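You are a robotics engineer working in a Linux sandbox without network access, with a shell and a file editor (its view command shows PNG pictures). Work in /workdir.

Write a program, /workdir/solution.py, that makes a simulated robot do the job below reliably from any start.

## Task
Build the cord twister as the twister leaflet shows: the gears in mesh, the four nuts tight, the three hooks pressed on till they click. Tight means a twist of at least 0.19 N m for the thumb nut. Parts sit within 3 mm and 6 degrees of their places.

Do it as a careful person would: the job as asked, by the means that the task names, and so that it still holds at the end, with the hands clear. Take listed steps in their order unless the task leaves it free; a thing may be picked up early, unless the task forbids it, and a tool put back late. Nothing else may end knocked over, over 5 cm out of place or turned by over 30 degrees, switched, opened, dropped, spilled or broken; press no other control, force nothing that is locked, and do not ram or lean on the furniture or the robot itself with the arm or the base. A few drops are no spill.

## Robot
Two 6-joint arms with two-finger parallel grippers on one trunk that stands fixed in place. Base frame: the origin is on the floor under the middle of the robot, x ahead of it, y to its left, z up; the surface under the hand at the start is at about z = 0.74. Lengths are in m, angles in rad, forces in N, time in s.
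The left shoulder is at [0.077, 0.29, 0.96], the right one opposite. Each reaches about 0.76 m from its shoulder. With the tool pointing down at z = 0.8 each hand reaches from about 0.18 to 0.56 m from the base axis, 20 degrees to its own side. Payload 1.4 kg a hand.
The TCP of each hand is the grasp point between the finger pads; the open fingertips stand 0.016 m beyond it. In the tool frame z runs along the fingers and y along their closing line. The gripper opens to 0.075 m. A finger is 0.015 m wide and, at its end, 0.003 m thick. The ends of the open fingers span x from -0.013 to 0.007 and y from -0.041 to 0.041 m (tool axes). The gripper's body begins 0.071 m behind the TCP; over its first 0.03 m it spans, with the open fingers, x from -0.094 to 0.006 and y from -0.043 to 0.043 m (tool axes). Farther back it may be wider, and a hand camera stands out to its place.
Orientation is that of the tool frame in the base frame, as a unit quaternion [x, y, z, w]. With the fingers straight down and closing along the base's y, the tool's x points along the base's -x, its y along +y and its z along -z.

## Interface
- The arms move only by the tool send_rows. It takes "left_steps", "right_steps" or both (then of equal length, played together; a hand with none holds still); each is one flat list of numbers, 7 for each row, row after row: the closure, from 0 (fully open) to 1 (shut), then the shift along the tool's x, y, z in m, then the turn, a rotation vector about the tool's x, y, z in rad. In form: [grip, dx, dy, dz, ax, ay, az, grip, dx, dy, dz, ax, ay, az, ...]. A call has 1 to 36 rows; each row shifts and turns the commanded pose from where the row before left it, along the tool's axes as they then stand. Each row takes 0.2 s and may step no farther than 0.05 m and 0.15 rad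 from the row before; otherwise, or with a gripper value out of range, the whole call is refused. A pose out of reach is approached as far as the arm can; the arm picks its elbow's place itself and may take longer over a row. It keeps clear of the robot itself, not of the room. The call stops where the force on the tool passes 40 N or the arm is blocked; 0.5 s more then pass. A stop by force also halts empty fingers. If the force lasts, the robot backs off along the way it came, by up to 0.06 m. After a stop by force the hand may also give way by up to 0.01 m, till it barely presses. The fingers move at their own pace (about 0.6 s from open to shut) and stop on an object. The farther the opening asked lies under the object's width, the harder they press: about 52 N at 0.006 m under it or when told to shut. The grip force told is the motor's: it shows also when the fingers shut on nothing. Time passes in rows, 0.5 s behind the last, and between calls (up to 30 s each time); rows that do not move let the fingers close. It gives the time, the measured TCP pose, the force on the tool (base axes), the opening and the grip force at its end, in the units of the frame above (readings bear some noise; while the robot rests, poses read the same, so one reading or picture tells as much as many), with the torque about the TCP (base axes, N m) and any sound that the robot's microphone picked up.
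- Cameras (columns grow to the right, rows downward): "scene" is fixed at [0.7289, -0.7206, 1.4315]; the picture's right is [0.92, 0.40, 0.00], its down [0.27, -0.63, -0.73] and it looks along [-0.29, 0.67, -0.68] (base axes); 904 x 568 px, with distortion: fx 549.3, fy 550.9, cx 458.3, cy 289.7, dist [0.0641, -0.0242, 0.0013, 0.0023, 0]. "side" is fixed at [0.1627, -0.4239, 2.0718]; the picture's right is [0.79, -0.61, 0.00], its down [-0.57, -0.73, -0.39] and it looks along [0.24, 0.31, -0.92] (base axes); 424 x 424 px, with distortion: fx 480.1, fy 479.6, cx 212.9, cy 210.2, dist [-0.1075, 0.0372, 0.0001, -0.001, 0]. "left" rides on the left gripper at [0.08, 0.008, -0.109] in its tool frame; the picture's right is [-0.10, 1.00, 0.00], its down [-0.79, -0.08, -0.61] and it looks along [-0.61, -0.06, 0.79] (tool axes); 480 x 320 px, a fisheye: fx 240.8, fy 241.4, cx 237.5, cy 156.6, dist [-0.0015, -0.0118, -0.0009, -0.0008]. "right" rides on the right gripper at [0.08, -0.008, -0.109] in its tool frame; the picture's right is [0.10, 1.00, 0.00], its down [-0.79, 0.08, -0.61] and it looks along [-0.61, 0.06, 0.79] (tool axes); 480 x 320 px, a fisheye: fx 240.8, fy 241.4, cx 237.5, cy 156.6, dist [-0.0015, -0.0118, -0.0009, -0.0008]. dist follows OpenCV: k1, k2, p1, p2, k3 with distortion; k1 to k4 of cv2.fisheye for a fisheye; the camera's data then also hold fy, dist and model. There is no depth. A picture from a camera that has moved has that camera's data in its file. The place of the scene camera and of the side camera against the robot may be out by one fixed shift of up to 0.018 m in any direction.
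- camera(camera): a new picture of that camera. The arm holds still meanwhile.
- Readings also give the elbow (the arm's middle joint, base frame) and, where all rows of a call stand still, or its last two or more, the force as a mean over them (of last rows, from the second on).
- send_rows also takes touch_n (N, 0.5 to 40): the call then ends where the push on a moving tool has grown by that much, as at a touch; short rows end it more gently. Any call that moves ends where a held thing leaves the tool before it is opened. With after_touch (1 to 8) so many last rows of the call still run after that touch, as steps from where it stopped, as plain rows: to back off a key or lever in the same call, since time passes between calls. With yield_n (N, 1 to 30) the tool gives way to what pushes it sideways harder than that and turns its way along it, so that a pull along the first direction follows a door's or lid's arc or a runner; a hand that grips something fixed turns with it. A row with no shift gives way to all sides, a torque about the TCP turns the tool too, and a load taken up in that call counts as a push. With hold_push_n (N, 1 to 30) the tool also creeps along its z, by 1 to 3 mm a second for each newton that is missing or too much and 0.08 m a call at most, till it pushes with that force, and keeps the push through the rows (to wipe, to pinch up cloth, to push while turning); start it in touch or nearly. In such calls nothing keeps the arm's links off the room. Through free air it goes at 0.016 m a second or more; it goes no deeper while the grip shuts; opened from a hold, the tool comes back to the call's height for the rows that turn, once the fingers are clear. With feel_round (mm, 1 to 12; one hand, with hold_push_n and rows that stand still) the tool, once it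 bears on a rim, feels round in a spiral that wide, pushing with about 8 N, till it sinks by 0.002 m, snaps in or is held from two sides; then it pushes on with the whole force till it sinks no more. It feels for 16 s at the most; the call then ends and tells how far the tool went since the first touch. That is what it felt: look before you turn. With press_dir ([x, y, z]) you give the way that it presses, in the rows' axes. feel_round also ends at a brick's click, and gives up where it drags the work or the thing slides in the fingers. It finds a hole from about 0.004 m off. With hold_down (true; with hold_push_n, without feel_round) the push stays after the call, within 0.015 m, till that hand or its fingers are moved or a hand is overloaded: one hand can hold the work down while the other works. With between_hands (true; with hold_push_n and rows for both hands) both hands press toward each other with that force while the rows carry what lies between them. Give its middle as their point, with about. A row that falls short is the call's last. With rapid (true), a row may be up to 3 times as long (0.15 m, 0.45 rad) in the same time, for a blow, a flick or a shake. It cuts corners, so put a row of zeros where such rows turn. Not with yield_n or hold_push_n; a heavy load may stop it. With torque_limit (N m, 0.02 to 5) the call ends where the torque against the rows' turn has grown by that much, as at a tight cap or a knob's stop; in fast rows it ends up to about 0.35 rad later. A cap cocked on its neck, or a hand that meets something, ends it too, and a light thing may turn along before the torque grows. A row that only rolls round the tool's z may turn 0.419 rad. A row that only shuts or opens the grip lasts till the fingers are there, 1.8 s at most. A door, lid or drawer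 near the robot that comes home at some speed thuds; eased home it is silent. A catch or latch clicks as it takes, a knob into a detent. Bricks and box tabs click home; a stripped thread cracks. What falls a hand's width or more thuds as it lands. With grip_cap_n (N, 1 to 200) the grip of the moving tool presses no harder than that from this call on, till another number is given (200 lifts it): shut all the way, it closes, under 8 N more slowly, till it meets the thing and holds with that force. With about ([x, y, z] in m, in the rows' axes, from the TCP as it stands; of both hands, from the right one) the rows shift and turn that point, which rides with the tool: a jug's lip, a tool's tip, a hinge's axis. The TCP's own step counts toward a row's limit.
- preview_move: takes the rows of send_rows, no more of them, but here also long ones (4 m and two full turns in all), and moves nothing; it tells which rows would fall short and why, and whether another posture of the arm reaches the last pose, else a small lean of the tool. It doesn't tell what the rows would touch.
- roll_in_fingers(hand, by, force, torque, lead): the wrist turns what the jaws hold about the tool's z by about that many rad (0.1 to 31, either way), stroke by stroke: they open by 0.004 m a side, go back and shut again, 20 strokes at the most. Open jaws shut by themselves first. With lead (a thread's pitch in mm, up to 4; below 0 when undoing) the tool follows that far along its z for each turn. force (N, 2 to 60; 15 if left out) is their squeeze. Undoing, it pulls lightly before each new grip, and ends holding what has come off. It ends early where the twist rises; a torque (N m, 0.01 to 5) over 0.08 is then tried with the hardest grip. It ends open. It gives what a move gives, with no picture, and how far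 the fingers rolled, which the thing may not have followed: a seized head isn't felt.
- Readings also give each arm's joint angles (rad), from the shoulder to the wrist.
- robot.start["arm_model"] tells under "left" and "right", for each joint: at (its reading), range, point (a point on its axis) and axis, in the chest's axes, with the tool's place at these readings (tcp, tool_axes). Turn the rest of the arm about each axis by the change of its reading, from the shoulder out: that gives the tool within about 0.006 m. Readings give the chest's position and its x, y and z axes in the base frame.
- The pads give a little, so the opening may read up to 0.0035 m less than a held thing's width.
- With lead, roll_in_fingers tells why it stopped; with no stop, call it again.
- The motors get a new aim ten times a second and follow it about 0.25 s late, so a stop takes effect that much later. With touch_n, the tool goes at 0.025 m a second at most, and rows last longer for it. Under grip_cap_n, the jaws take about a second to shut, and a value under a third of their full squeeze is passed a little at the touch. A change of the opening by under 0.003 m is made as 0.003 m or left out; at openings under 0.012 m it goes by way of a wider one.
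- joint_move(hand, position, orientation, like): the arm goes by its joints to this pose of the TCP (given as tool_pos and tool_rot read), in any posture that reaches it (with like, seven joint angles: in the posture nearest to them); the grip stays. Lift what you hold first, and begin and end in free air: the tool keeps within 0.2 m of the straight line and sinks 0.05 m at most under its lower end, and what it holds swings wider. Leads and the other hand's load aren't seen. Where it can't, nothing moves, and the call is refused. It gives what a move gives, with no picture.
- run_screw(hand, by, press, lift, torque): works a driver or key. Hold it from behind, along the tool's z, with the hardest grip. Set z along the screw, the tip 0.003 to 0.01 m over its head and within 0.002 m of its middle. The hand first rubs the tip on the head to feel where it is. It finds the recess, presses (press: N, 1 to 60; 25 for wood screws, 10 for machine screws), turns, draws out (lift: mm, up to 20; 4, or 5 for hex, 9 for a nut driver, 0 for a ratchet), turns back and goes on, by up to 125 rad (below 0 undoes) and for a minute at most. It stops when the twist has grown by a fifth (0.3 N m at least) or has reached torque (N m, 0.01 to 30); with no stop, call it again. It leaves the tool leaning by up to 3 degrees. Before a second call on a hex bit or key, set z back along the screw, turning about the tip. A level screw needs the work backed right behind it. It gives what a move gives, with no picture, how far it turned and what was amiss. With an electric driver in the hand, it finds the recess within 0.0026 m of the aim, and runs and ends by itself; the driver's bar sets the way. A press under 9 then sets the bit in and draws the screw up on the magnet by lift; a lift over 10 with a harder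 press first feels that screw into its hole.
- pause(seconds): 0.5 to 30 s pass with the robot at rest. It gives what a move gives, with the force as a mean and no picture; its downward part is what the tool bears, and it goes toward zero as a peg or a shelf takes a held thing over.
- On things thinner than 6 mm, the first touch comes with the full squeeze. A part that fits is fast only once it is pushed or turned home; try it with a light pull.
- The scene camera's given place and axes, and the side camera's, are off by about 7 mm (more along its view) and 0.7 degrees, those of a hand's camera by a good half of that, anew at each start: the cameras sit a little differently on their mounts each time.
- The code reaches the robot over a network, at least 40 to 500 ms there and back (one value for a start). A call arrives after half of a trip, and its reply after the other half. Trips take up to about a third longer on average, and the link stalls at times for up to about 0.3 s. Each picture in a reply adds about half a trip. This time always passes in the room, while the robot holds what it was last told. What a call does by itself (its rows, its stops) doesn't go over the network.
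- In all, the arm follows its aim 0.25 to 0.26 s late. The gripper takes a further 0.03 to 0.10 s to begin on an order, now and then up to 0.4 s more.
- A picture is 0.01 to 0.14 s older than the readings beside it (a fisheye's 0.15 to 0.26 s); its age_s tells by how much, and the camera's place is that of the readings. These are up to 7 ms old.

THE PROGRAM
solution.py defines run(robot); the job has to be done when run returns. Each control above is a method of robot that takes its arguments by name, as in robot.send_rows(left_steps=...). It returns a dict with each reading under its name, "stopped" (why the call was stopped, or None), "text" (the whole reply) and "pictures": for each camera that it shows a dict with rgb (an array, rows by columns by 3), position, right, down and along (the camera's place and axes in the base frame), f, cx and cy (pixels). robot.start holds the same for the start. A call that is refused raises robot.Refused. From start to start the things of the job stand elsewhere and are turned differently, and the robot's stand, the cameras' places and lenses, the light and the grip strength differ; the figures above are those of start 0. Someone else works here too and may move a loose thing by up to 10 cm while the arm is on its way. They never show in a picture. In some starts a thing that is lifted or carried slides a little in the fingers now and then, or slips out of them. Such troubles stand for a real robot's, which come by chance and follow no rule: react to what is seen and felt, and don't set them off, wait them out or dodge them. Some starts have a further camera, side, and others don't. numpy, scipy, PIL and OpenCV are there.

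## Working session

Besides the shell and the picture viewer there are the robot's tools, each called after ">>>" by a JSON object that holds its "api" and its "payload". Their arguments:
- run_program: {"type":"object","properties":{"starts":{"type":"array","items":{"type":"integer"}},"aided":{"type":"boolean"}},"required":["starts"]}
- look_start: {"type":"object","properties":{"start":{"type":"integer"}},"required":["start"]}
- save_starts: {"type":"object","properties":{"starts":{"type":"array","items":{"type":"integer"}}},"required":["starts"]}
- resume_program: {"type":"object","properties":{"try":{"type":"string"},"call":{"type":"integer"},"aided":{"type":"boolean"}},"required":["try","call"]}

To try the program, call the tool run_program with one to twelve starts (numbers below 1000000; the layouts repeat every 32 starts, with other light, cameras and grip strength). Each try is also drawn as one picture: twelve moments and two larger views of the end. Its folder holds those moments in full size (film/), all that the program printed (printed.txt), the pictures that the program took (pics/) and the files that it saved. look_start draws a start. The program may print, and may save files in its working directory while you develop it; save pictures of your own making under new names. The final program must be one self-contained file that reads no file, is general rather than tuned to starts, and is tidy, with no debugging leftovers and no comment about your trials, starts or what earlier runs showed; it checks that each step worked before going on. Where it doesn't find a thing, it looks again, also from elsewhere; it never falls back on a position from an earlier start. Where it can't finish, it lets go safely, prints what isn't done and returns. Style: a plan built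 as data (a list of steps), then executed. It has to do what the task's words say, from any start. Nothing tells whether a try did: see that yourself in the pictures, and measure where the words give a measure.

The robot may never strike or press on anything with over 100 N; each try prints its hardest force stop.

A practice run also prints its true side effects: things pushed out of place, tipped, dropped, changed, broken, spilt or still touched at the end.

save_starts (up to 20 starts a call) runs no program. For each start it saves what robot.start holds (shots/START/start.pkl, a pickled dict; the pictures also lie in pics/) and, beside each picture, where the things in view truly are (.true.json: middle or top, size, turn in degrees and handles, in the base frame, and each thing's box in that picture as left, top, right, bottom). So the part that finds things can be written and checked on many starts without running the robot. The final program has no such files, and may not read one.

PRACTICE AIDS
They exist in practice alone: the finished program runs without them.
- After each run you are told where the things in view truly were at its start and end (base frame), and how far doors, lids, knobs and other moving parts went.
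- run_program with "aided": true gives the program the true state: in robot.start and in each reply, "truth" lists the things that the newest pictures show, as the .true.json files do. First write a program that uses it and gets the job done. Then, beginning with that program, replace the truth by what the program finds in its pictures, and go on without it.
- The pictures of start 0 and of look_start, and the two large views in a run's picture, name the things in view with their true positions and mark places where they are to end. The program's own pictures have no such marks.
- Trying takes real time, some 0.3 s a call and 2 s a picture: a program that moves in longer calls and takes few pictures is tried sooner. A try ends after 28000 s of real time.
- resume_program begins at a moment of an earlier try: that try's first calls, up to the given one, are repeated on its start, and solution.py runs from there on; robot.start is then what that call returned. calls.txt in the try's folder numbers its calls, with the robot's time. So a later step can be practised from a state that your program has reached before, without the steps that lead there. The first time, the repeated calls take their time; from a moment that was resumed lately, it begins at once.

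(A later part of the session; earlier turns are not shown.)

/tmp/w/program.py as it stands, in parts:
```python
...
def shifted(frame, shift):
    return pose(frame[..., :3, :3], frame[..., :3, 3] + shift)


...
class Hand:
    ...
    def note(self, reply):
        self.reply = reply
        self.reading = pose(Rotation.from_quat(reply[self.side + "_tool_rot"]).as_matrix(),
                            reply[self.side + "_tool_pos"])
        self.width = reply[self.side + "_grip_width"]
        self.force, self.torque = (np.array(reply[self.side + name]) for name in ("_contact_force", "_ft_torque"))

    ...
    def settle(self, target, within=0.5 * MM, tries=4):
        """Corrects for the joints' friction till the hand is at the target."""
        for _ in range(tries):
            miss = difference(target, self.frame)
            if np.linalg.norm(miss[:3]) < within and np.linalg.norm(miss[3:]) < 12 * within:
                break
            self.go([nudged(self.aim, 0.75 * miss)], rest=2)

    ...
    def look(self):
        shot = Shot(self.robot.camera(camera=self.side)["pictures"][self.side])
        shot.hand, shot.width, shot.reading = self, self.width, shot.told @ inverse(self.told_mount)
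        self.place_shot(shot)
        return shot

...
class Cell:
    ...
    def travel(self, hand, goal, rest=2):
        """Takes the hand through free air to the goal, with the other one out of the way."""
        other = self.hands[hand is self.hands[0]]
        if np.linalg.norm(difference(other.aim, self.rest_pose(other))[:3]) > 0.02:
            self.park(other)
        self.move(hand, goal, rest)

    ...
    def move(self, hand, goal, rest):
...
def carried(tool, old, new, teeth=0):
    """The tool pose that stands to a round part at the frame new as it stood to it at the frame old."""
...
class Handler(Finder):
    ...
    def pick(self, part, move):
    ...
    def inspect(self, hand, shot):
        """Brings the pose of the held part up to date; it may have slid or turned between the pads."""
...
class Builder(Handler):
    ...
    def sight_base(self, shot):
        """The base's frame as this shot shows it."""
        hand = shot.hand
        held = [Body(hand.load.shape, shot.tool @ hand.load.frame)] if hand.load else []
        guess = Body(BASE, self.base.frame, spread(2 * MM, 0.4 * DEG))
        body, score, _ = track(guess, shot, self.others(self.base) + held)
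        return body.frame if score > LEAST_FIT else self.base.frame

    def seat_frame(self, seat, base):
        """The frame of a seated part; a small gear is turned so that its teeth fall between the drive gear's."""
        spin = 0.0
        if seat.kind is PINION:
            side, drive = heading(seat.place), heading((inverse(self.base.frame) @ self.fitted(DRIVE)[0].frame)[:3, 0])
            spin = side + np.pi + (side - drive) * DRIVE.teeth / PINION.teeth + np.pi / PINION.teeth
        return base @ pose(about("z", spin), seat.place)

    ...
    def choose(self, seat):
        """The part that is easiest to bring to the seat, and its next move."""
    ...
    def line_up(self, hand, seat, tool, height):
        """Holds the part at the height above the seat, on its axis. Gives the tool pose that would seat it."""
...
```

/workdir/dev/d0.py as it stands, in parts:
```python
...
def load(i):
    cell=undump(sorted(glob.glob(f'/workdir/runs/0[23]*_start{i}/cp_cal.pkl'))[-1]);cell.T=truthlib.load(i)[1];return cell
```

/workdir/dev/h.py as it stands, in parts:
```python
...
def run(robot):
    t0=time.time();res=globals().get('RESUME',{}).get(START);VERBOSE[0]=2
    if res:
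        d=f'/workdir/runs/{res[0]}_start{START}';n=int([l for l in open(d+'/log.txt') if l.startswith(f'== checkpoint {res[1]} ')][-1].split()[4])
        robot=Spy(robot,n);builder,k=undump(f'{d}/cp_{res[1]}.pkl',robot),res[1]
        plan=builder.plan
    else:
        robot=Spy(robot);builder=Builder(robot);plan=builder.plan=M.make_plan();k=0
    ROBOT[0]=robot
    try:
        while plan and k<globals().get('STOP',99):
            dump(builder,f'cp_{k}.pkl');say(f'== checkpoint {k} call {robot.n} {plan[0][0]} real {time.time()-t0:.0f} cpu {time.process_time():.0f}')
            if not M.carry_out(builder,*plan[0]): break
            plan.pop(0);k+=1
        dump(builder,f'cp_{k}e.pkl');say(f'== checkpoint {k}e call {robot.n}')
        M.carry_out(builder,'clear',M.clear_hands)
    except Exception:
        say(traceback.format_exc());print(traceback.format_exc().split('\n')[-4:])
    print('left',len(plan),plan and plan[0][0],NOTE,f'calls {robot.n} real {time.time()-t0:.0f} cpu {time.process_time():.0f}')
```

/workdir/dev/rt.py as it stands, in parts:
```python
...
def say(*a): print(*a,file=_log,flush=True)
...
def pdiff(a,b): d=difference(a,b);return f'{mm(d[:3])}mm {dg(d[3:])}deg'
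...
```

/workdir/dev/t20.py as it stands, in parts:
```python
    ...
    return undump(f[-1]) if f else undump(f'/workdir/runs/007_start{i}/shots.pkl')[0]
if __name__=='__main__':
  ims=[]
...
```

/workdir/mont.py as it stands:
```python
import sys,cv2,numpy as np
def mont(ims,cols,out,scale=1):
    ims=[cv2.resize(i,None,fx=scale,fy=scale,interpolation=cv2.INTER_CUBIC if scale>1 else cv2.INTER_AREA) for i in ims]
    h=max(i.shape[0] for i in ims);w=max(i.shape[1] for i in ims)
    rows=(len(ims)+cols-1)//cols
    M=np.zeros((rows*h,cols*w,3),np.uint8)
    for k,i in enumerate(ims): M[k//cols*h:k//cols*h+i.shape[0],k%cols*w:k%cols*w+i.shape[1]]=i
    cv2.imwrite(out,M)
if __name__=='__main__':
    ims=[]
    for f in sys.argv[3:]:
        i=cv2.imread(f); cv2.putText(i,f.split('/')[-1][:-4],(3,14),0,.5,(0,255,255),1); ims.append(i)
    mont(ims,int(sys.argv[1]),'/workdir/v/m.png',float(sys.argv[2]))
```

View /workdir/start0/pics/000_scene.png

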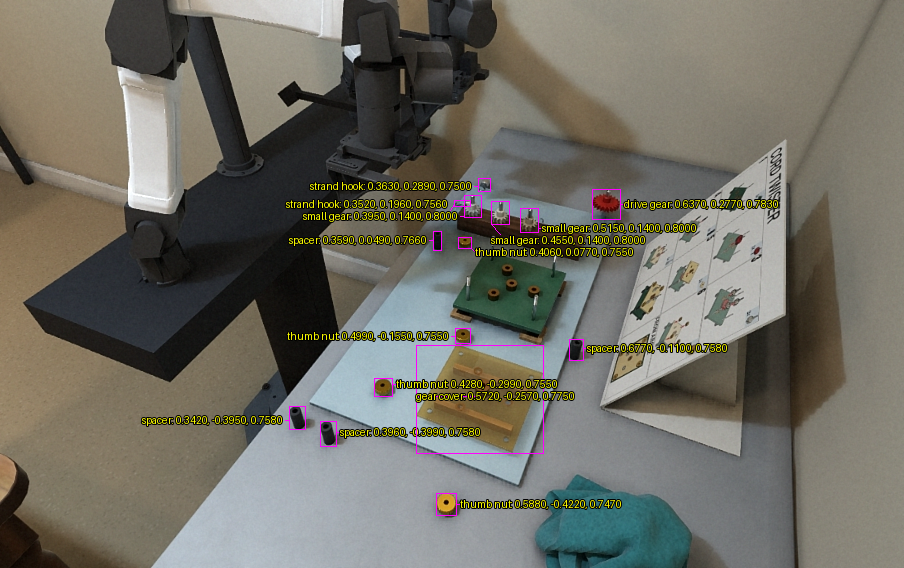

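```bash
cd /workdir; sed -n 197,300p runs/029_start13/log.txt | cut -c1-200
```

```text
== checkpoint 2 call 176 set the drive gear in real 290 cpu 54
  PLAN drive gear at [586. 432. 783.] spots 0 0.5s -> left cost 0.2 w 54 tilt 20>20 final True to [534. 120. 756.]
#177 t=388.2 send_rows l 11  p=[597.  424.  833.7] F=[0.6, 0.4, 0.0] T=[0.0, -0.01, -0.02] w=63.9 g=0.0 
#178 camera left
    track36 DRIVE_GEAR sc 0.68 sh 1.00 moved [-0.8  1.4 -0.1]mm [ 0.6  0.  -0.2]deg sd [0.8 0.3 0.7] at [585.4 433.2 747.9]
#179 t=391.4 send_rows l 9  p=[594.9 424.7 798.8] F=[-1.1, 0.8, 0.3] T=[-0.01, 0.04, 0.01] w=63.9 g=0.0 
#180 camera left
    track37 DRIVE_GEAR sc 0.66 sh 1.00 moved [-0.2 -1.2 -0. ]mm [ 0.3 -0.   0. ]deg sd [0.7 0.2 0.4] at [585.2 431.9 747.8]
#181 t=393.4 send_rows l 3  p=[594.  424.8 796.6] F=[-0.4, -0.3, -0.1] T=[-0.02, -0.02, 0.0] w=63.9 g=0.1 
#182 t=395.1 send_rows l 3  p=[594.3 425.3 796.8] F=[-1.8, -0.8, 0.3] T=[-0.01, 0.0, -0.01] w=53.0 g=51.7 
#183 t=397.5 send_rows l 8  p=[594.1 424.6 829. ] F=[0.5, -0.7, -1.2] T=[0.0, -0.01, -0.02] w=53.0 g=52.2 
#184 camera left
  INSPECT ov38 sc 0.63 sh 0.96 moved [-0.4  0.1 -0.6]mm [-0.  -0.2  0. ]deg at [12.5  0.1 44. ]
#185 t=402.0 send_rows l 14  p=[536.2 107.3 852.8] F=[0.0, -0.9, 0.4] T=[0.02, 0.0, 0.0] w=53.0 g=51.9 
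#186 camera left
  INSPECT ov39 sc 0.63 sh 0.96 moved [ 0.  -0.  -0.2]mm [-0.1 -0.1  0.1]deg at [12.5  0.1 43.9]
    track40 BASE sc 0.86 sh 0.66 moved [-0.2  1.2 -0.6]mm [-0.  -0.2  0.1]deg sd [0.2 0.1 0.2] at [534.1 121.4 777.4]
#187 t=404.4 send_rows l 3  p=[537.7 109.8 845.2] F=[1.0, 0.6, -0.5] T=[-0.02, -0.03, -0.02] w=53.0 g=51.7 
#188 t=405.8 send_rows l 3  p=[538.2 109.6 845. ] F=[-3.4, 2.4, 0.1] T=[0.01, -0.03, 0.01] w=53.0 g=51.9 
#189 t=407.2 send_rows l 3  p=[538.3 109.6 845.2] F=[-1.5, -0.2, -0.1] T=[0.02, -0.01, -0.02] w=53.0 g=51.9 
#190 t=408.6 send_rows l 3  p=[538.6 109.5 845.2] F=[0.4, -0.3, 0.2] T=[0.0, -0.02, -0.02] w=53.0 g=51.7 
#191 camera left
  INSPECT ov41 sc 0.60 sh 0.96 moved [ 0.  -0.  -0.1]mm [-0.  -0.1  0.1]deg at [12.6  0.  43.7]
    track42 BASE sc 0.87 sh 0.64 moved [-0.1  1.1 -0.3]mm [-0.  -0.2  0.1]deg sd [0.2 0.1 0.2] at [534.2 121.3 777.7]
#192 t=411.0 send_rows l 3  p=[538.7 110.5 844.8] F=[0.4, 0.7, -0.9] T=[0.0, -0.01, 0.01] w=53.0 g=51.5 
#193 t=412.4 send_rows l 3  p=[537.4 111.  843.2] F=[0.9, -0.8, -0.4] T=[0.0, 0.0, -0.01] w=53.0 g=51.5 
#194 t=413.8 send_rows l 3  p=[538.  110.  844.9] F=[-0.3, 0.2, -0.7] T=[-0.03, -0.01, 0.02] w=53.0 g=51.7 
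  LINED [-0.3 -0.  41.1]mm [0. 0. 0.]deg
#195 t=415.3 send_rows l 3  p=[538.6 110.6 843.8] F=[0.9, 0.5, 0.5] T=[0.04, 0.02, 0.0] w=53.0 g=52.0 
#196 t=416.7 send_rows l 3  p=[538.2 110.7 839.8] F=[0.0, 0.4, 0.2] T=[0.07, 0.01, -0.02] w=53.0 g=51.8 
#197 t=418.1 send_rows l 3  p=[539.  110.  837.9] F=[-0.6, 0.0, -0.7] T=[0.0, 0.0, 0.01] w=53.0 g=51.6 
#198 t=419.5 send_rows l 3  p=[539.  110.1 834.2] F=[-2.0, -0.3, -0.4] T=[0.05, 0.01, -0.04] w=53.0 g=51.5 
#199 t=421.0 send_rows l 3  p=[539.1 110.1 831.8] F=[-0.6, 0.9, 0.4] T=[0.02, 0.0, 0.0] w=53.0 g=52.0 
#200 t=422.4 send_rows l 3  p=[539.  110.2 828. ] F=[0.8, -0.6, -0.3] T=[0.0, -0.01, 0.0] w=53.0 g=51.7 
#201 t=424.2 send_rows l 5  p=[538.8 110.5 820.9] F=[-0.2, 0.6, 0.3] T=[0.02, 0.01, -0.01] w=53.0 g=51.8 
#202 t=426.1 send_rows l 5  p=[538.5 110.6 811.6] F=[1.7, 0.5, 0.1] T=[0.01, 0.04, 0.0] w=53.0 g=52.5 
#203 t=427.5 send_rows l 3  p=[538.4 110.4 809.1] F=[-0.1, 0.1, 0.4] T=[-0.02, 0.01, -0.02] w=53.0 g=52.7 
#204 t=428.9 send_rows l 3  p=[538.3 110.  806.4] F=[-0.4, 0.6, 0.2] T=[0.0, 0.01, 0.02] w=53.0 g=52.1 
#205 t=430.4 send_rows l 3  p=[538.6 110.2 804.2] F=[0.0, 0.1, 1.6] T=[0.03, 0.0, 0.0] w=53.0 g=51.9 
#206 t=431.9 send_rows l 3  p=[538.5 110.2 803.3] F=[-0.9, -1.1, 7.3] T=[0.06, -0.02, 0.02] w=53.0 g=52.0 
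#207 t=433.1 send_rows l 2  p=[539.  110.4 804.3] F=[-1.6, 0.0, 0.8] T=[0.04, -0.03, 0.03] w=53.0 g=52.0 
  SLID True [0.5 0.4 0.6]mm [-0.1  0.3  0.1]deg rest 0.0
#208 t=434.5 send_rows l 2  p=[539.4 110.7 804.2] F=[0.1, -0.2, 1.0] T=[0.01, -0.01, 0.0] w=64.3 g=0.1 
#209 t=436.9 send_rows l 8  p=[540.  110.2 836.6] F=[-0.1, 0.4, -0.2] T=[0.01, 0.0, -0.01] w=64.3 g=0.0 
#210 camera left
  GAUGE ov43 drive gear h 0.8 sc 0.68 TRUE [ 6. -5. -1.] tilt 0 yaw 18.0
== checkpoint 3 call 210 mesh small gear 1 real 335 cpu 56
  PLAN small gear at [506. 298. 800.] spots 0 0.1s -> left cost 0.1 w 7 tilt 25>25 final True to [575. 120. 778.]
#211 t=440.7 send_rows l 10  p=[511.4 289.2 862.1] F=[0.8, -0.2, 0.7] T=[0.02, 0.0, 0.03] w=17.7 g=0.2 
#212 camera left
    track44 SMALL_GEAR sc 0.73 sh 1.00 moved [ 0.2 -1.2  0.4]mm [ 0.2 -0.1 -0.2]deg sd [1.1 0.4 1.1] at [506.  296.4 774.4]
#213 t=443.9 send_rows l 9  p=[511.8 288.1 831.5] F=[-0.2, 0.1, 0.6] T=[0.05, 0.02, -0.02] w=17.7 g=0.1 
#214 camera left
    track45 SMALL_GEAR sc 0.69 sh 0.84 moved [ 0.  -0.3 -1.2]mm [ 0.1 -0.1 -0. ]deg sd [0.9 0.3 0.7] at [506.  296.1 773.2]
#215 t=445.9 send_rows l 3  p=[512.1 288.5 828. ] F=[0.1, 0.7, -0.1] T=[-0.02, 0.01, 0.03] w=17.7 g=0.1 
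#216 t=447.5 send_rows l 3  p=[513.5 289.5 828.4] F=[-1.2, 0.3, -0.6] T=[0.01, -0.02, 0.02] w=6.5 g=51.9 
#217 t=449.9 send_rows l 8  p=[511.8 289.9 860.7] F=[-0.2, 0.3, -1.0] T=[-0.01, 0.02, -0.02] w=6.5 g=52.2 
#218 camera left
  INSPECT ov46 sc 0.65 sh 0.81 moved [ 0.2  0.1 -0.1]mm [ 0.4 -0.3  0.4]deg at [18.7  0.1 48. ]
#219 t=454.0 send_rows l 12  p=[575.8 109.9 859. ] F=[0.5, -0.5, 0.1] T=[0.0, 0.03, -0.02] w=6.5 g=52.1 
#220 camera left
  INSPECT ov47 sc 0.69 sh 0.81 moved [0.1 0.  0.1]mm [-0.   0.2 -0.1]deg at [18.7  0.1 48.1]
  GAUGE ov48 drive gear h 0.7 sc 0.75 TRUE [ 6. -5. -1.] tilt 0 yaw 18.0
    track49 BASE sc 0.83 sh 0.45 moved [ 0.6  1.1 -0.2]mm [-0.1 -0.1 -0. ]deg sd [0.2 0.2 0.3] at [534.8 121.3 777.8]
#221 t=456.6 send_rows l 3  p=[578.  110.5 854.2] F=[-2.0, 0.4, -0.5] T=[0.02, -0.02, 0.04] w=6.5 g=51.5 
#222 t=458.1 send_rows l 3  p=[577.9 111.1 853. ] F=[-0.2, -0.1, 0.4] T=[0.0, -0.03, 0.02] w=6.5 g=52.1 
#223 t=459.5 send_rows l 3  p=[577.4 111.5 850.4] F=[0.8, -0.5, 0.6] T=[0.0, -0.04, 0.01] w=6.5 g=52.1 
#224 t=461.0 send_rows l 3  p=[579.3 110.8 853.5] F=[-0.9, 0.8, -0.7] T=[-0.01, 0.0, 0.02] w=6.5 g=52.0 
#225 camera left
  INSPECT ov50 sc 0.67 sh 0.80 moved [ 0.  -0.  -0.1]mm [-0.   0.   0.1]deg at [18.8  0.1 48. ]
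  GAUGE ov51 drive gear h 0.6 sc 0.73 TRUE [ 6. -5. -1.] tilt 0 yaw 18.0
    track52 BASE sc 0.81 sh 0.47 moved [ 0.2  1.6 -0.2]mm [-0.1 -0.2  0. ]deg sd [0.2 0.2 0.3] at [534.5 121.9 777.8]
#226 t=463.6 send_rows l 3  p=[577.9 112.1 852.4] F=[-0.6, 0.4, -0.2] T=[0.01, 0.01, 0.0] w=6.5 g=52.3 
#227 t=465.0 send_rows l 3  p=[578.  112.2 852.4] F=[-2.2, 0.3, -0.9] T=[-0.01, 0.01, 0.01] w=6.5 g=52.1 
#228 t=466.4 send_rows l 3  p=[577.  112.5 849.5] F=[1.8, 0.5, -0.2] T=[0.01, -0.01, 0.0] w=6.5 g=51.9 
#229 t=467.8 send_rows l 3  p=[578.6 111.8 852.8] F=[-0.7, 0.9, -0.6] T=[0.01, 0.02, -0.01] w=6.5 g=51.9 
  LINED [ 0.9 -0.4 19.5]mm [-0.1 -0.2 -0. ]deg
#230 t=469.2 send_rows l 3  p=[578.1 112.4 849.9] F=[0.8, -0.8, -0.5] T=[0.04, 0.02, 0.03] w=6.5 g=51.3 
#231 t=470.6 send_rows l 3  p=[578.7 112.3 847.7] F=[-0.2, 0.7, 0.0] T=[0.0, 0.01, 0.01] w=6.5 g=52.1 
#232 t=472.0 send_rows l 3  p=[579.1 112.7 845. ] F=[1.4, -1.2, 4.4] T=[0.02, 0.08, 0.0] w=6.5 g=52.6 
#233 t=473.4 send_rows l 3  p=[578.8 112.4 844.4] F=[0.6, -0.4, 6.8] T=[0.04, 0.05, 0.01] w=6.5 g=52.2 
  JIGGLE 1.2
#234 t=477.5 send_rows l 16  p=[581.1 110.6 844.5] F=[-0.6, 0.0, 3.3] T=[0.0, 0.03, 0.0] w=6.5 g=52.1 
#235 t=478.9 send_rows l 3  p=[581.  110.6 843.8] F=[-2.0, 0.4, 6.8] T=[-0.02, 0.1, -0.03] w=6.5 g=52.2 
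#236 t=480.4 send_rows l 3  p=[580.8 110.1 843.2] F=[-1.2, 1.2, 12.0] T=[0.07, 0.17, 0.04] w=6.5 g=51.9 
  JIGGLE 2.2
#237 t=484.4 send_rows l 16  p=[585.1 108.8 843.4] F=[0.6, -0.4, 9.8] T=[0.02, 0.09, -0.01] w=6.5 g=52.3 
#238 t=485.8 send_rows l 3  p=[585.  108.1 843. ] F=[-2.6, 1.3, 11.1] T=[0.02, 0.13, -0.01] w=6.5 g=51.3 
#239 t=487.2 send_rows l 3  p=[586.5 107.9 835.5] F=[1.2, -0.8, -0.1] T=[-0.07, -0.1, -0.01] w=6.5 g=51.9 
#240 t=488.6 send_rows l 3  p=[586.8 108.2 833.7] F=[0.1, 0.2, 8.7] T=[0.07, 0.14, 0.01] w=6.5 g=51.8 
#241 t=490.0 send_rows l 3  p=[586.8 108.5 833. ] F=[0.3, 0.2, 12.0] T=[0.09, 0.21, 0.01] w=6.5 g=52.1 
#242 t=491.3 send_rows l 2  p=[586.8 108.2 833.2] F=[-2.2, 0.8, 7.9] T=[0.05, 0.16, -0.05] w=6.5 g=52.1 
  SLID True [ 9.2 -3.9 -0.4]mm [-1.  -2.4 -0.1]deg rest 0.0
#243 t=492.8 send_rows l 2  p=[582.3 110.1 827.1] F=[-0.8, 0.3, 0.7] T=[-0.02, -0.02, 0.01] w=17.7 g=0.1 
#244 t=495.4 send_rows l 8  p=[579.  111.3 858.2] F=[-0.1, 0.1, -0.4] T=[0.0, -0.01, 0.01] w=17.7 g=0.1 
#245 camera left
  GAUGE ov53 small gear h None sc 0.23 TRUE [ 21. -14.  -4.] tilt 38 yaw -106.0
#246 t=499.4 send_rows l 12  p=[620.2  78.9 883.2] F=[-2.9, 1.7, -0.9] T=[0.04, -0.01, 0.02] w=17.7 g=0.0 
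#247 camera left
  GAUGE ov54 small gear h None sc 0.17 TRUE [ 21. -14.  -4.] tilt 38 yaw -106.0
#248 t=505.5 send_rows l 22  p=[599.1 119.1 859.1] F=[2.6, -1.6, 0.2] T=[-0.01, 0.01, 0.02] w=17.7 g=0.1 
#249 camera left
  GAUGE ov55 small gear h None sc 0.12 TRUE [ 21. -14.  -4.] tilt 38 yaw -106.0
!!! mesh small gear 1: the small gear is not in its place
```

```bash
cd /workdir; cd runs/029_start13/ov; python /workdir/mont.py 4 1 044.jpg 045.jpg 046.jpg 047.jpg 048.jpg 049.jpg 050.jpg 051.jpg 052.jpg 053.jpg 042.jpg 043.jpg
```

```text
(no output)
```

View /workdir/v/m.png

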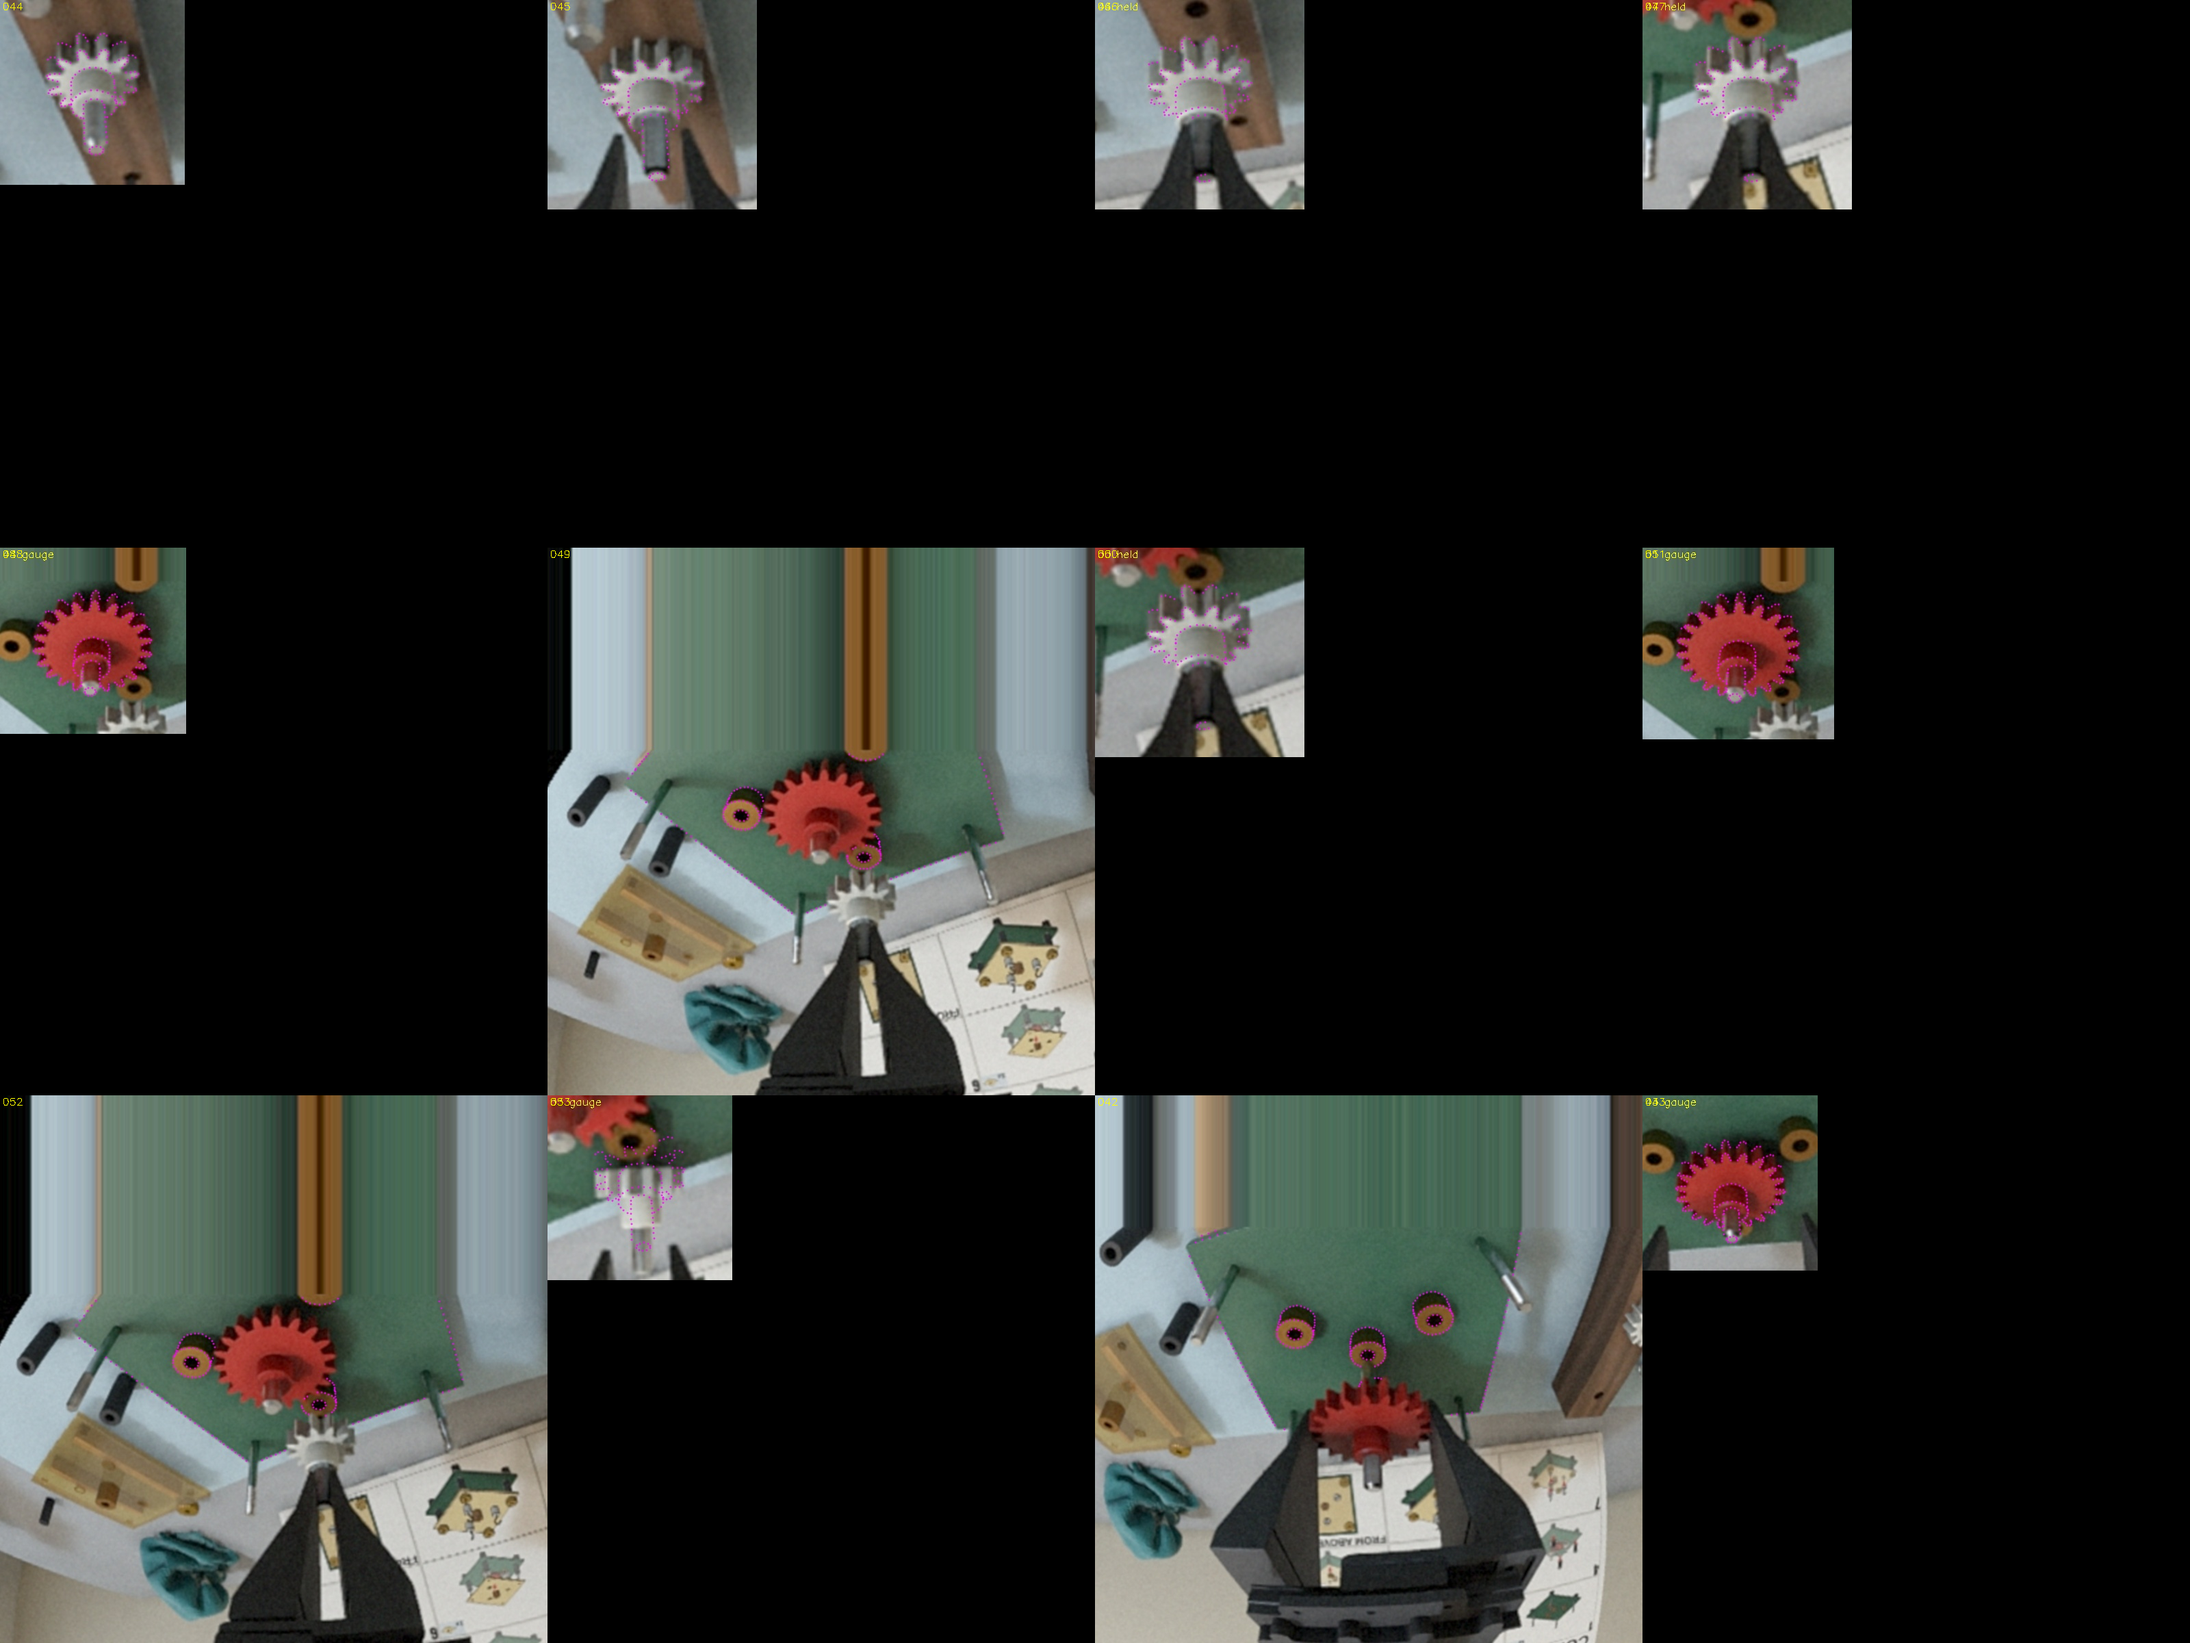

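```bash
cd /workdir; cat > mont.py <<'E'
import sys,cv2,numpy as np
def mont(ims,cols,out,scale=1):
    if scale>10: ims=[cv2.resize(i,None,fx=scale/max(i.shape[:2]),fy=scale/max(i.shape[:2]),interpolation=cv2.INTER_AREA) for i in ims]
    else: ims=[cv2.resize(i,None,fx=scale,fy=scale,interpolation=cv2.INTER_CUBIC if scale>1 else cv2.INTER_AREA) for i in ims]
    h=max(i.shape[0] for i in ims);w=max(i.shape[1] for i in ims)
    rows=(len(ims)+cols-1)//cols
    M=np.zeros((rows*h,cols*w,3),np.uint8)
    for k,i in enumerate(ims): M[k//cols*h:k//cols*h+i.shape[0],k%cols*w:k%cols*w+i.shape[1]]=i
    cv2.imwrite(out,M)
if __name__=='__main__':
    ims=[]
    for f in sys.argv[3:]:
        i=cv2.imread(f)
        if not f.endswith('.jpg'): cv2.putText(i,f.split('/')[-1][:-4],(3,14),0,.5,(0,255,255),1)
        ims.append(i)
    mont(ims,int(sys.argv[1]),'/workdir/v/m.png',float(sys.argv[2]))
E
python - <<'E'
import re
s=open('/workdir/dev/h.py').read()
s=s.replace("""    try:
        while plan""","""    try:
        if 'experiment' in globals(): return experiment(robot,builder,plan)
        while plan""")
open('/workdir/dev/h.py','w').write(s)
E
cat > solution.py <<'E'
RESUME={13:('029',3)}
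def experiment(robot,b,plan):
    seat=plan[0][2];part,move=b.choose(seat);b.pick(part,move);hand=move.hand;kind=seat.kind
    goal=b.seat_frame(seat,b.base.frame);tool=carried(move.put,move.put@hand.load.frame,goal,12)
    b.travel(hand,shifted(tool,(seat.depth+14*MM)*UP),rest=3)
    for off in [(0,0),(2,0),(-2,0),(0,2),(0,-2.5),(-3.5,0)]:
        tool=b.line_up(hand,seat,tool,seat.depth+4*MM)
        hand.settle(shifted(tool,np.r_[off,0]*MM+(seat.depth+4*MM)*UP))
        say('OFF',off,pdiff(hand.frame,tool));top=hand.aim
        d=(hand.command[:3,:3].T@(hand.command[:3,:3]@hand.aim[:3,:3].T@-UP)).tolist()
        r=robot.send_rows(left_steps=[1,0,0,0,0,0,0]*3,hold_push_n=8,feel_round=5,press_dir=d);hand.note(r)
        say('FELT',pdiff(hand.frame,tool))
        r=robot.send_rows(left_steps=[1,0,0,0,0,0,0]*3);hand.note(r)
        say('REST',pdiff(hand.frame,tool));hand.command=hand.reading
        shot=hand.look();b.inspect(hand,shot);say('PART',pdiff(shot.tool@hand.load.frame,b.seat_frame(seat,b.sight_base(shot))))
        hand.go([shifted(hand.aim,22*MM*UP)],rest=3,stride=.008);say('UP',pdiff(hand.frame,hand.aim))
        rr=hand.reading
        r=robot.joint_move(hand='left',position=rr[:3,3].tolist(),orientation=Rotation.from_matrix(rr[:3,:3]).as_quat().tolist());hand.note(r);hand.command=rr
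        say('JM',pdiff(hand.frame,hand.aim))
exec(open('/workdir/dev/h.py').read())
E
```

```text
(no output)
```

>>> {"api": "resume_program", "payload": {"try": "029_start13", "call": 210, "aided": true}}

```text
start 13: the program ran to its end; ended at 687 s after 114 calls; force stops 0; side effects: twister gear is still touched; picture: runs/030_start13/film.png
truly, at the start (base frame, m): drive gear middle [0.594, 0.423, 0.783], turned 25.0 degrees; small gear middle [0.515, 0.29, 0.8], turned -90.0 degrees; small gear middle [0.455, 0.29, 0.8], turned -90.0 degrees; small gear middle [0.395, 0.29, 0.8], turned -90.0 degrees; spacer middle [0.516, 0.002, 0.766], turned -41.0 degrees; spacer middle [0.447, -0.002, 0.766], turned -73.0 degrees; spacer middle [0.372, -0.152, 0.766], turned 77.0 degrees; spacer middle [0.547, -0.274, 0.758], turned 95.0 degrees; gear cover middle [0.572, -0.107, 0.775], turned -90.0 degrees; thumb nut middle [0.356, 0.083, 0.755], turned 90.0 degrees; thumb nut middle [0.344, 0.142, 0.755], turned 18.0 degrees; thumb nut middle [0.368, -0.2, 0.755], turned -74.0 degrees; thumb nut middle [0.661, -0.092, 0.755], turned -2.0 degrees; strand hook middle [0.377, 0.446, 0.75], turned -18.0 degrees; strand hook middle [0.347, 0.387, 0.756], turned -35.0 degrees; strand hook middle [0.584, 0.369, 0.756], turned -97.0 degrees
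truly, at the end (base frame, m): drive gear middle [0.541, 0.115, 0.791], turned 17.0 degrees; small gear middle [0.579, 0.115, 0.822], turned -104.0 degrees; small gear middle [0.456, 0.29, 0.8], turned -90.0 degrees; small gear middle [0.396, 0.29, 0.8], turned -90.0 degrees; spacer middle [0.517, 0.002, 0.766], turned -41.0 degrees; spacer middle [0.448, -0.002, 0.766], turned -73.0 degrees; spacer middle [0.373, -0.152, 0.766], turned 77.0 degrees; spacer middle [0.547, -0.274, 0.758], turned 95.0 degrees; gear cover middle [0.573, -0.107, 0.775], turned -90.0 degrees; thumb nut middle [0.357, 0.083, 0.755], turned 90.0 degrees; thumb nut middle [0.345, 0.142, 0.755], turned 18.0 degrees; thumb nut middle [0.369, -0.2, 0.755], turned -74.0 degrees; thumb nut middle [0.662, -0.092, 0.755], turned -2.0 degrees; strand hook middle [0.377, 0.446, 0.75], turned -17.0 degrees; strand hook middle [0.348, 0.387, 0.756], turned -35.0 degrees; strand hook middle [0.585, 0.368, 0.756], turned -97.0 degrees
```

```bash
cd /workdir; grep -A9 -E "^OFF" runs/030_start13/log.txt | grep -v -E "INSPECT|camera" | cut -c1-520
```

```text
OFF (0, 0) [ 0.  -0.2 15.3]mm [ 0.1  0.1 -0.3]deg
#228 t=483.1 send_rows l 3 {'hold_push_n': 8, 'feel_round': 5, 'press_dir': [0.422, -0.001, 0.906]} p=[580.  114.8 832.5] F=[-5.5, 1.3, 9.6] T=[0.01, 0.09, 0.0] w=6.5 g=52.2 the left tool went since the first touch: [0.0016, 0.0013, 0.0003]
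FELT [ 2.2  3.3 -1. ]mm [-1.4  2.  -0.6]deg
#229 t=484.5 send_rows l 3  p=[580.1 114.8 832.5] F=[-5.0, 1.3, 9.2] T=[0.03, 0.1, 0.01] w=6.5 g=51.7 
REST [ 2.3  3.3 -1. ]mm [-1.4  2.  -0.6]deg
    track10 BASE sc 0.82 sh 0.45 moved [ 0.9  2.9 -2.8]mm [ 0.2 -0.2  0.1]deg sd [0.2 0.2 0.2] at [535.1 123.1 775.1]
PART [-0.4  0.1  1.4]mm [  1.6   2.4 149.4]deg
#231 t=487.5 send_rows l 6  p=[585.1 116.2 847. ] F=[-1.1, -0.2, -0.2] T=[-0.01, 0.02, 0.02] w=6.5 g=51.8 
--
OFF (2, 0) [ 1.6  0.9 13.6]mm [-0.   0.1 -0.1]deg
#246 t=524.9 send_rows l 3 {'hold_push_n': 8, 'feel_round': 5, 'press_dir': [0.426, -0.001, 0.905]} p=[580.1 113.7 832.2] F=[-7.4, 1.5, 10.7] T=[0.04, 0.12, 0.0] w=6.5 g=52.3 the left tool went since the first touch: [0.0017, 0.0012, 0.0003]
FELT [ 2.8  4.3 -1.3]mm [-1.   2.  -0.3]deg
#247 t=526.3 send_rows l 3  p=[580.2 113.6 832.5] F=[-6.3, 1.5, 10.2] T=[0.04, 0.09, -0.02] w=6.5 g=52.2 
REST [ 2.9  4.2 -1. ]mm [-1.   2.  -0.3]deg
    track18 BASE sc 0.81 sh 0.45 moved [ 1.   2.1 -2.7]mm [ 0.1 -0.2  0.1]deg sd [0.2 0.2 0.2] at [535.2 122.3 775.3]
PART [-0.4  0.   1.4]mm [  1.8   1.9 149.5]deg
#249 t=529.3 send_rows l 6  p=[586.  114.5 847.7] F=[-0.3, -0.4, -0.1] T=[-0.01, 0.0, 0.01] w=6.5 g=52.2 
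--
OFF (-2, 0) [-2.4  0.2 15.6]mm [0.  0.  0.1]deg
#265 t=568.5 send_rows l 3 {'hold_push_n': 8, 'feel_round': 5, 'press_dir': [0.427, 0.0, 0.904]} p=[579.7 113.4 832.1] F=[-5.8, 1.6, 9.7] T=[0.05, 0.11, 0.02] w=6.5 g=52.2 the left tool went since the first touch: [0.0019, 0.0011, 0.0002]
FELT [ 1.8  3.5 -1.4]mm [-1.1  1.6 -0.1]deg
#266 t=569.9 send_rows l 3  p=[579.7 113.  832.2] F=[-6.5, 1.0, 10.0] T=[0.02, 0.07, 0.0] w=6.5 g=51.7 
REST [ 1.8  3.1 -1.3]mm [-1.   1.5 -0.1]deg
    track26 BASE sc 0.79 sh 0.46 moved [ 0.7  1.6 -2.6]mm [ 0.1 -0.1 -0. ]deg sd [0.2 0.2 0.2] at [535.  121.8 775.3]
PART [-0.2  0.   1.3]mm [  1.2   1.7 149.7]deg
#268 t=572.8 send_rows l 6  p=[580.6 112.9 845.4] F=[-1.1, -0.3, 0.2] T=[0.01, 0.02, 0.0] w=6.5 g=51.7 
--
OFF (0, 2) [ 0.   2.1 15.4]mm [0.1 0.1 0. ]deg
#284 t=611.8 send_rows l 3 {'hold_push_n': 8, 'feel_round': 5, 'press_dir': [0.431, 0.001, 0.902]} p=[580.6 113.1 832.1] F=[-7.3, 1.8, 10.0] T=[0.04, 0.1, 0.0] w=6.5 g=51.6 the left tool went since the first touch: [0.0018, 0.001, 0.0003]
FELT [ 2.5  3.6 -1.3]mm [-0.8  2.  -0.2]deg
#285 t=613.2 send_rows l 3  p=[580.7 113.1 832.2] F=[-5.3, 0.8, 10.9] T=[0.05, 0.11, 0.02] w=6.5 g=52.3 
REST [ 2.6  3.6 -1.2]mm [-0.8  2.  -0.4]deg
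    track34 BASE sc 0.81 sh 0.45 moved [ 1.4  1.6 -2.9]mm [ 0.1 -0.2 -0. ]deg sd [0.2 0.2 0.2] at [535.6 121.8 775.1]
PART [-0.3  0.1  1.3]mm [  1.9   1.7 149.6]deg
#287 t=616.1 send_rows l 6  p=[585.4 113.8 847.2] F=[1.1, -0.9, 0.3] T=[-0.03, 0.07, 0.02] w=6.5 g=52.0 
--
OFF (0, -2.5) [-0.7 -2.6 15.2]mm [ 0.1 -0.1  0. ]deg
#301 t=651.4 send_rows l 3 {'hold_push_n': 8, 'feel_round': 5, 'press_dir': [0.434, 0.0, 0.901]} p=[580.4 111.6 843.3] F=[-3.6, 0.8, 10.4] T=[-0.05, 0.13, -0.04] w=6.5 g=51.9 the left tool went since the first touch: [0.0022, 0.0012, -0.0002]
FELT [2.5 2.1 9.3]mm [-2.2 -0.9 -0.6]deg
#302 t=652.8 send_rows l 3  p=[580.5 111.6 843.4] F=[-3.1, 0.5, 10.0] T=[-0.02, 0.1, -0.01] w=6.5 g=52.4 
REST [2.6 2.1 9.4]mm [-2.  -0.9 -0.6]deg
    track42 BASE sc 0.75 sh 0.45 moved [ 0.9  2.6 -3. ]mm [ 0.2 -0.   0.1]deg sd [0.2 0.2 0.3] at [535.1 122.9 774.9]
PART [ 2.7 -3.4 12. ]mm [ -2.4   2.1 149.2]deg
#304 t=655.7 send_rows l 6  p=[577.2 117.1 853.7] F=[1.0, -0.6, -0.6] T=[0.0, -0.01, -0.02] w=6.5 g=52.1 
--
OFF (-3.5, 0) [-4.2 -0.  15.8]mm [ 0.   0.1 -0.1]deg
#320 t=681.6 send_rows l 3 {'hold_push_n': 8, 'feel_round': 5, 'press_dir': [0.437, 0.005, 0.9]} p=[577.9 110.7 834.4] F=[-0.5, -0.6, 1.4] T=[0.0, 0.02, 0.01] w=6.5 g=51.8 the left tool went since the first touch: [0.0029, 0.0003, -0.0109] | stopped in row 3 (left hand): it sank and bears again, or is held from two sides; the commanded pose is now the measured one
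FELT [-0.3  1.4  0.5]mm [ 0.  -0.4  0.1]deg
#321 t=683.1 send_rows l 3  p=[577.9 110.6 834.3] F=[0.8, -0.2, 1.0] T=[0.01, 0.01, 0.02] w=6.5 g=51.3 
REST [-0.3  1.3  0.4]mm [ 0.  -0.4  0.1]deg
    track50 BASE sc 0.79 sh 0.46 moved [ 0.6  0.3 -0.5]mm [-0.1 -0.1 -0.1]deg sd [0.2 0.2 0.2] at [534.8 120.5 777.5]
PART [ 0.  -0.3  0.9]mm [ -0.7  -0.  150.1]deg
#323 t=686.1 send_rows l 6  p=[577.4 111.2 853.4] F=[0.8, -0.3, -0.2] T=[-0.01, 0.03, 0.03] w=6.5 g=51.8 
```

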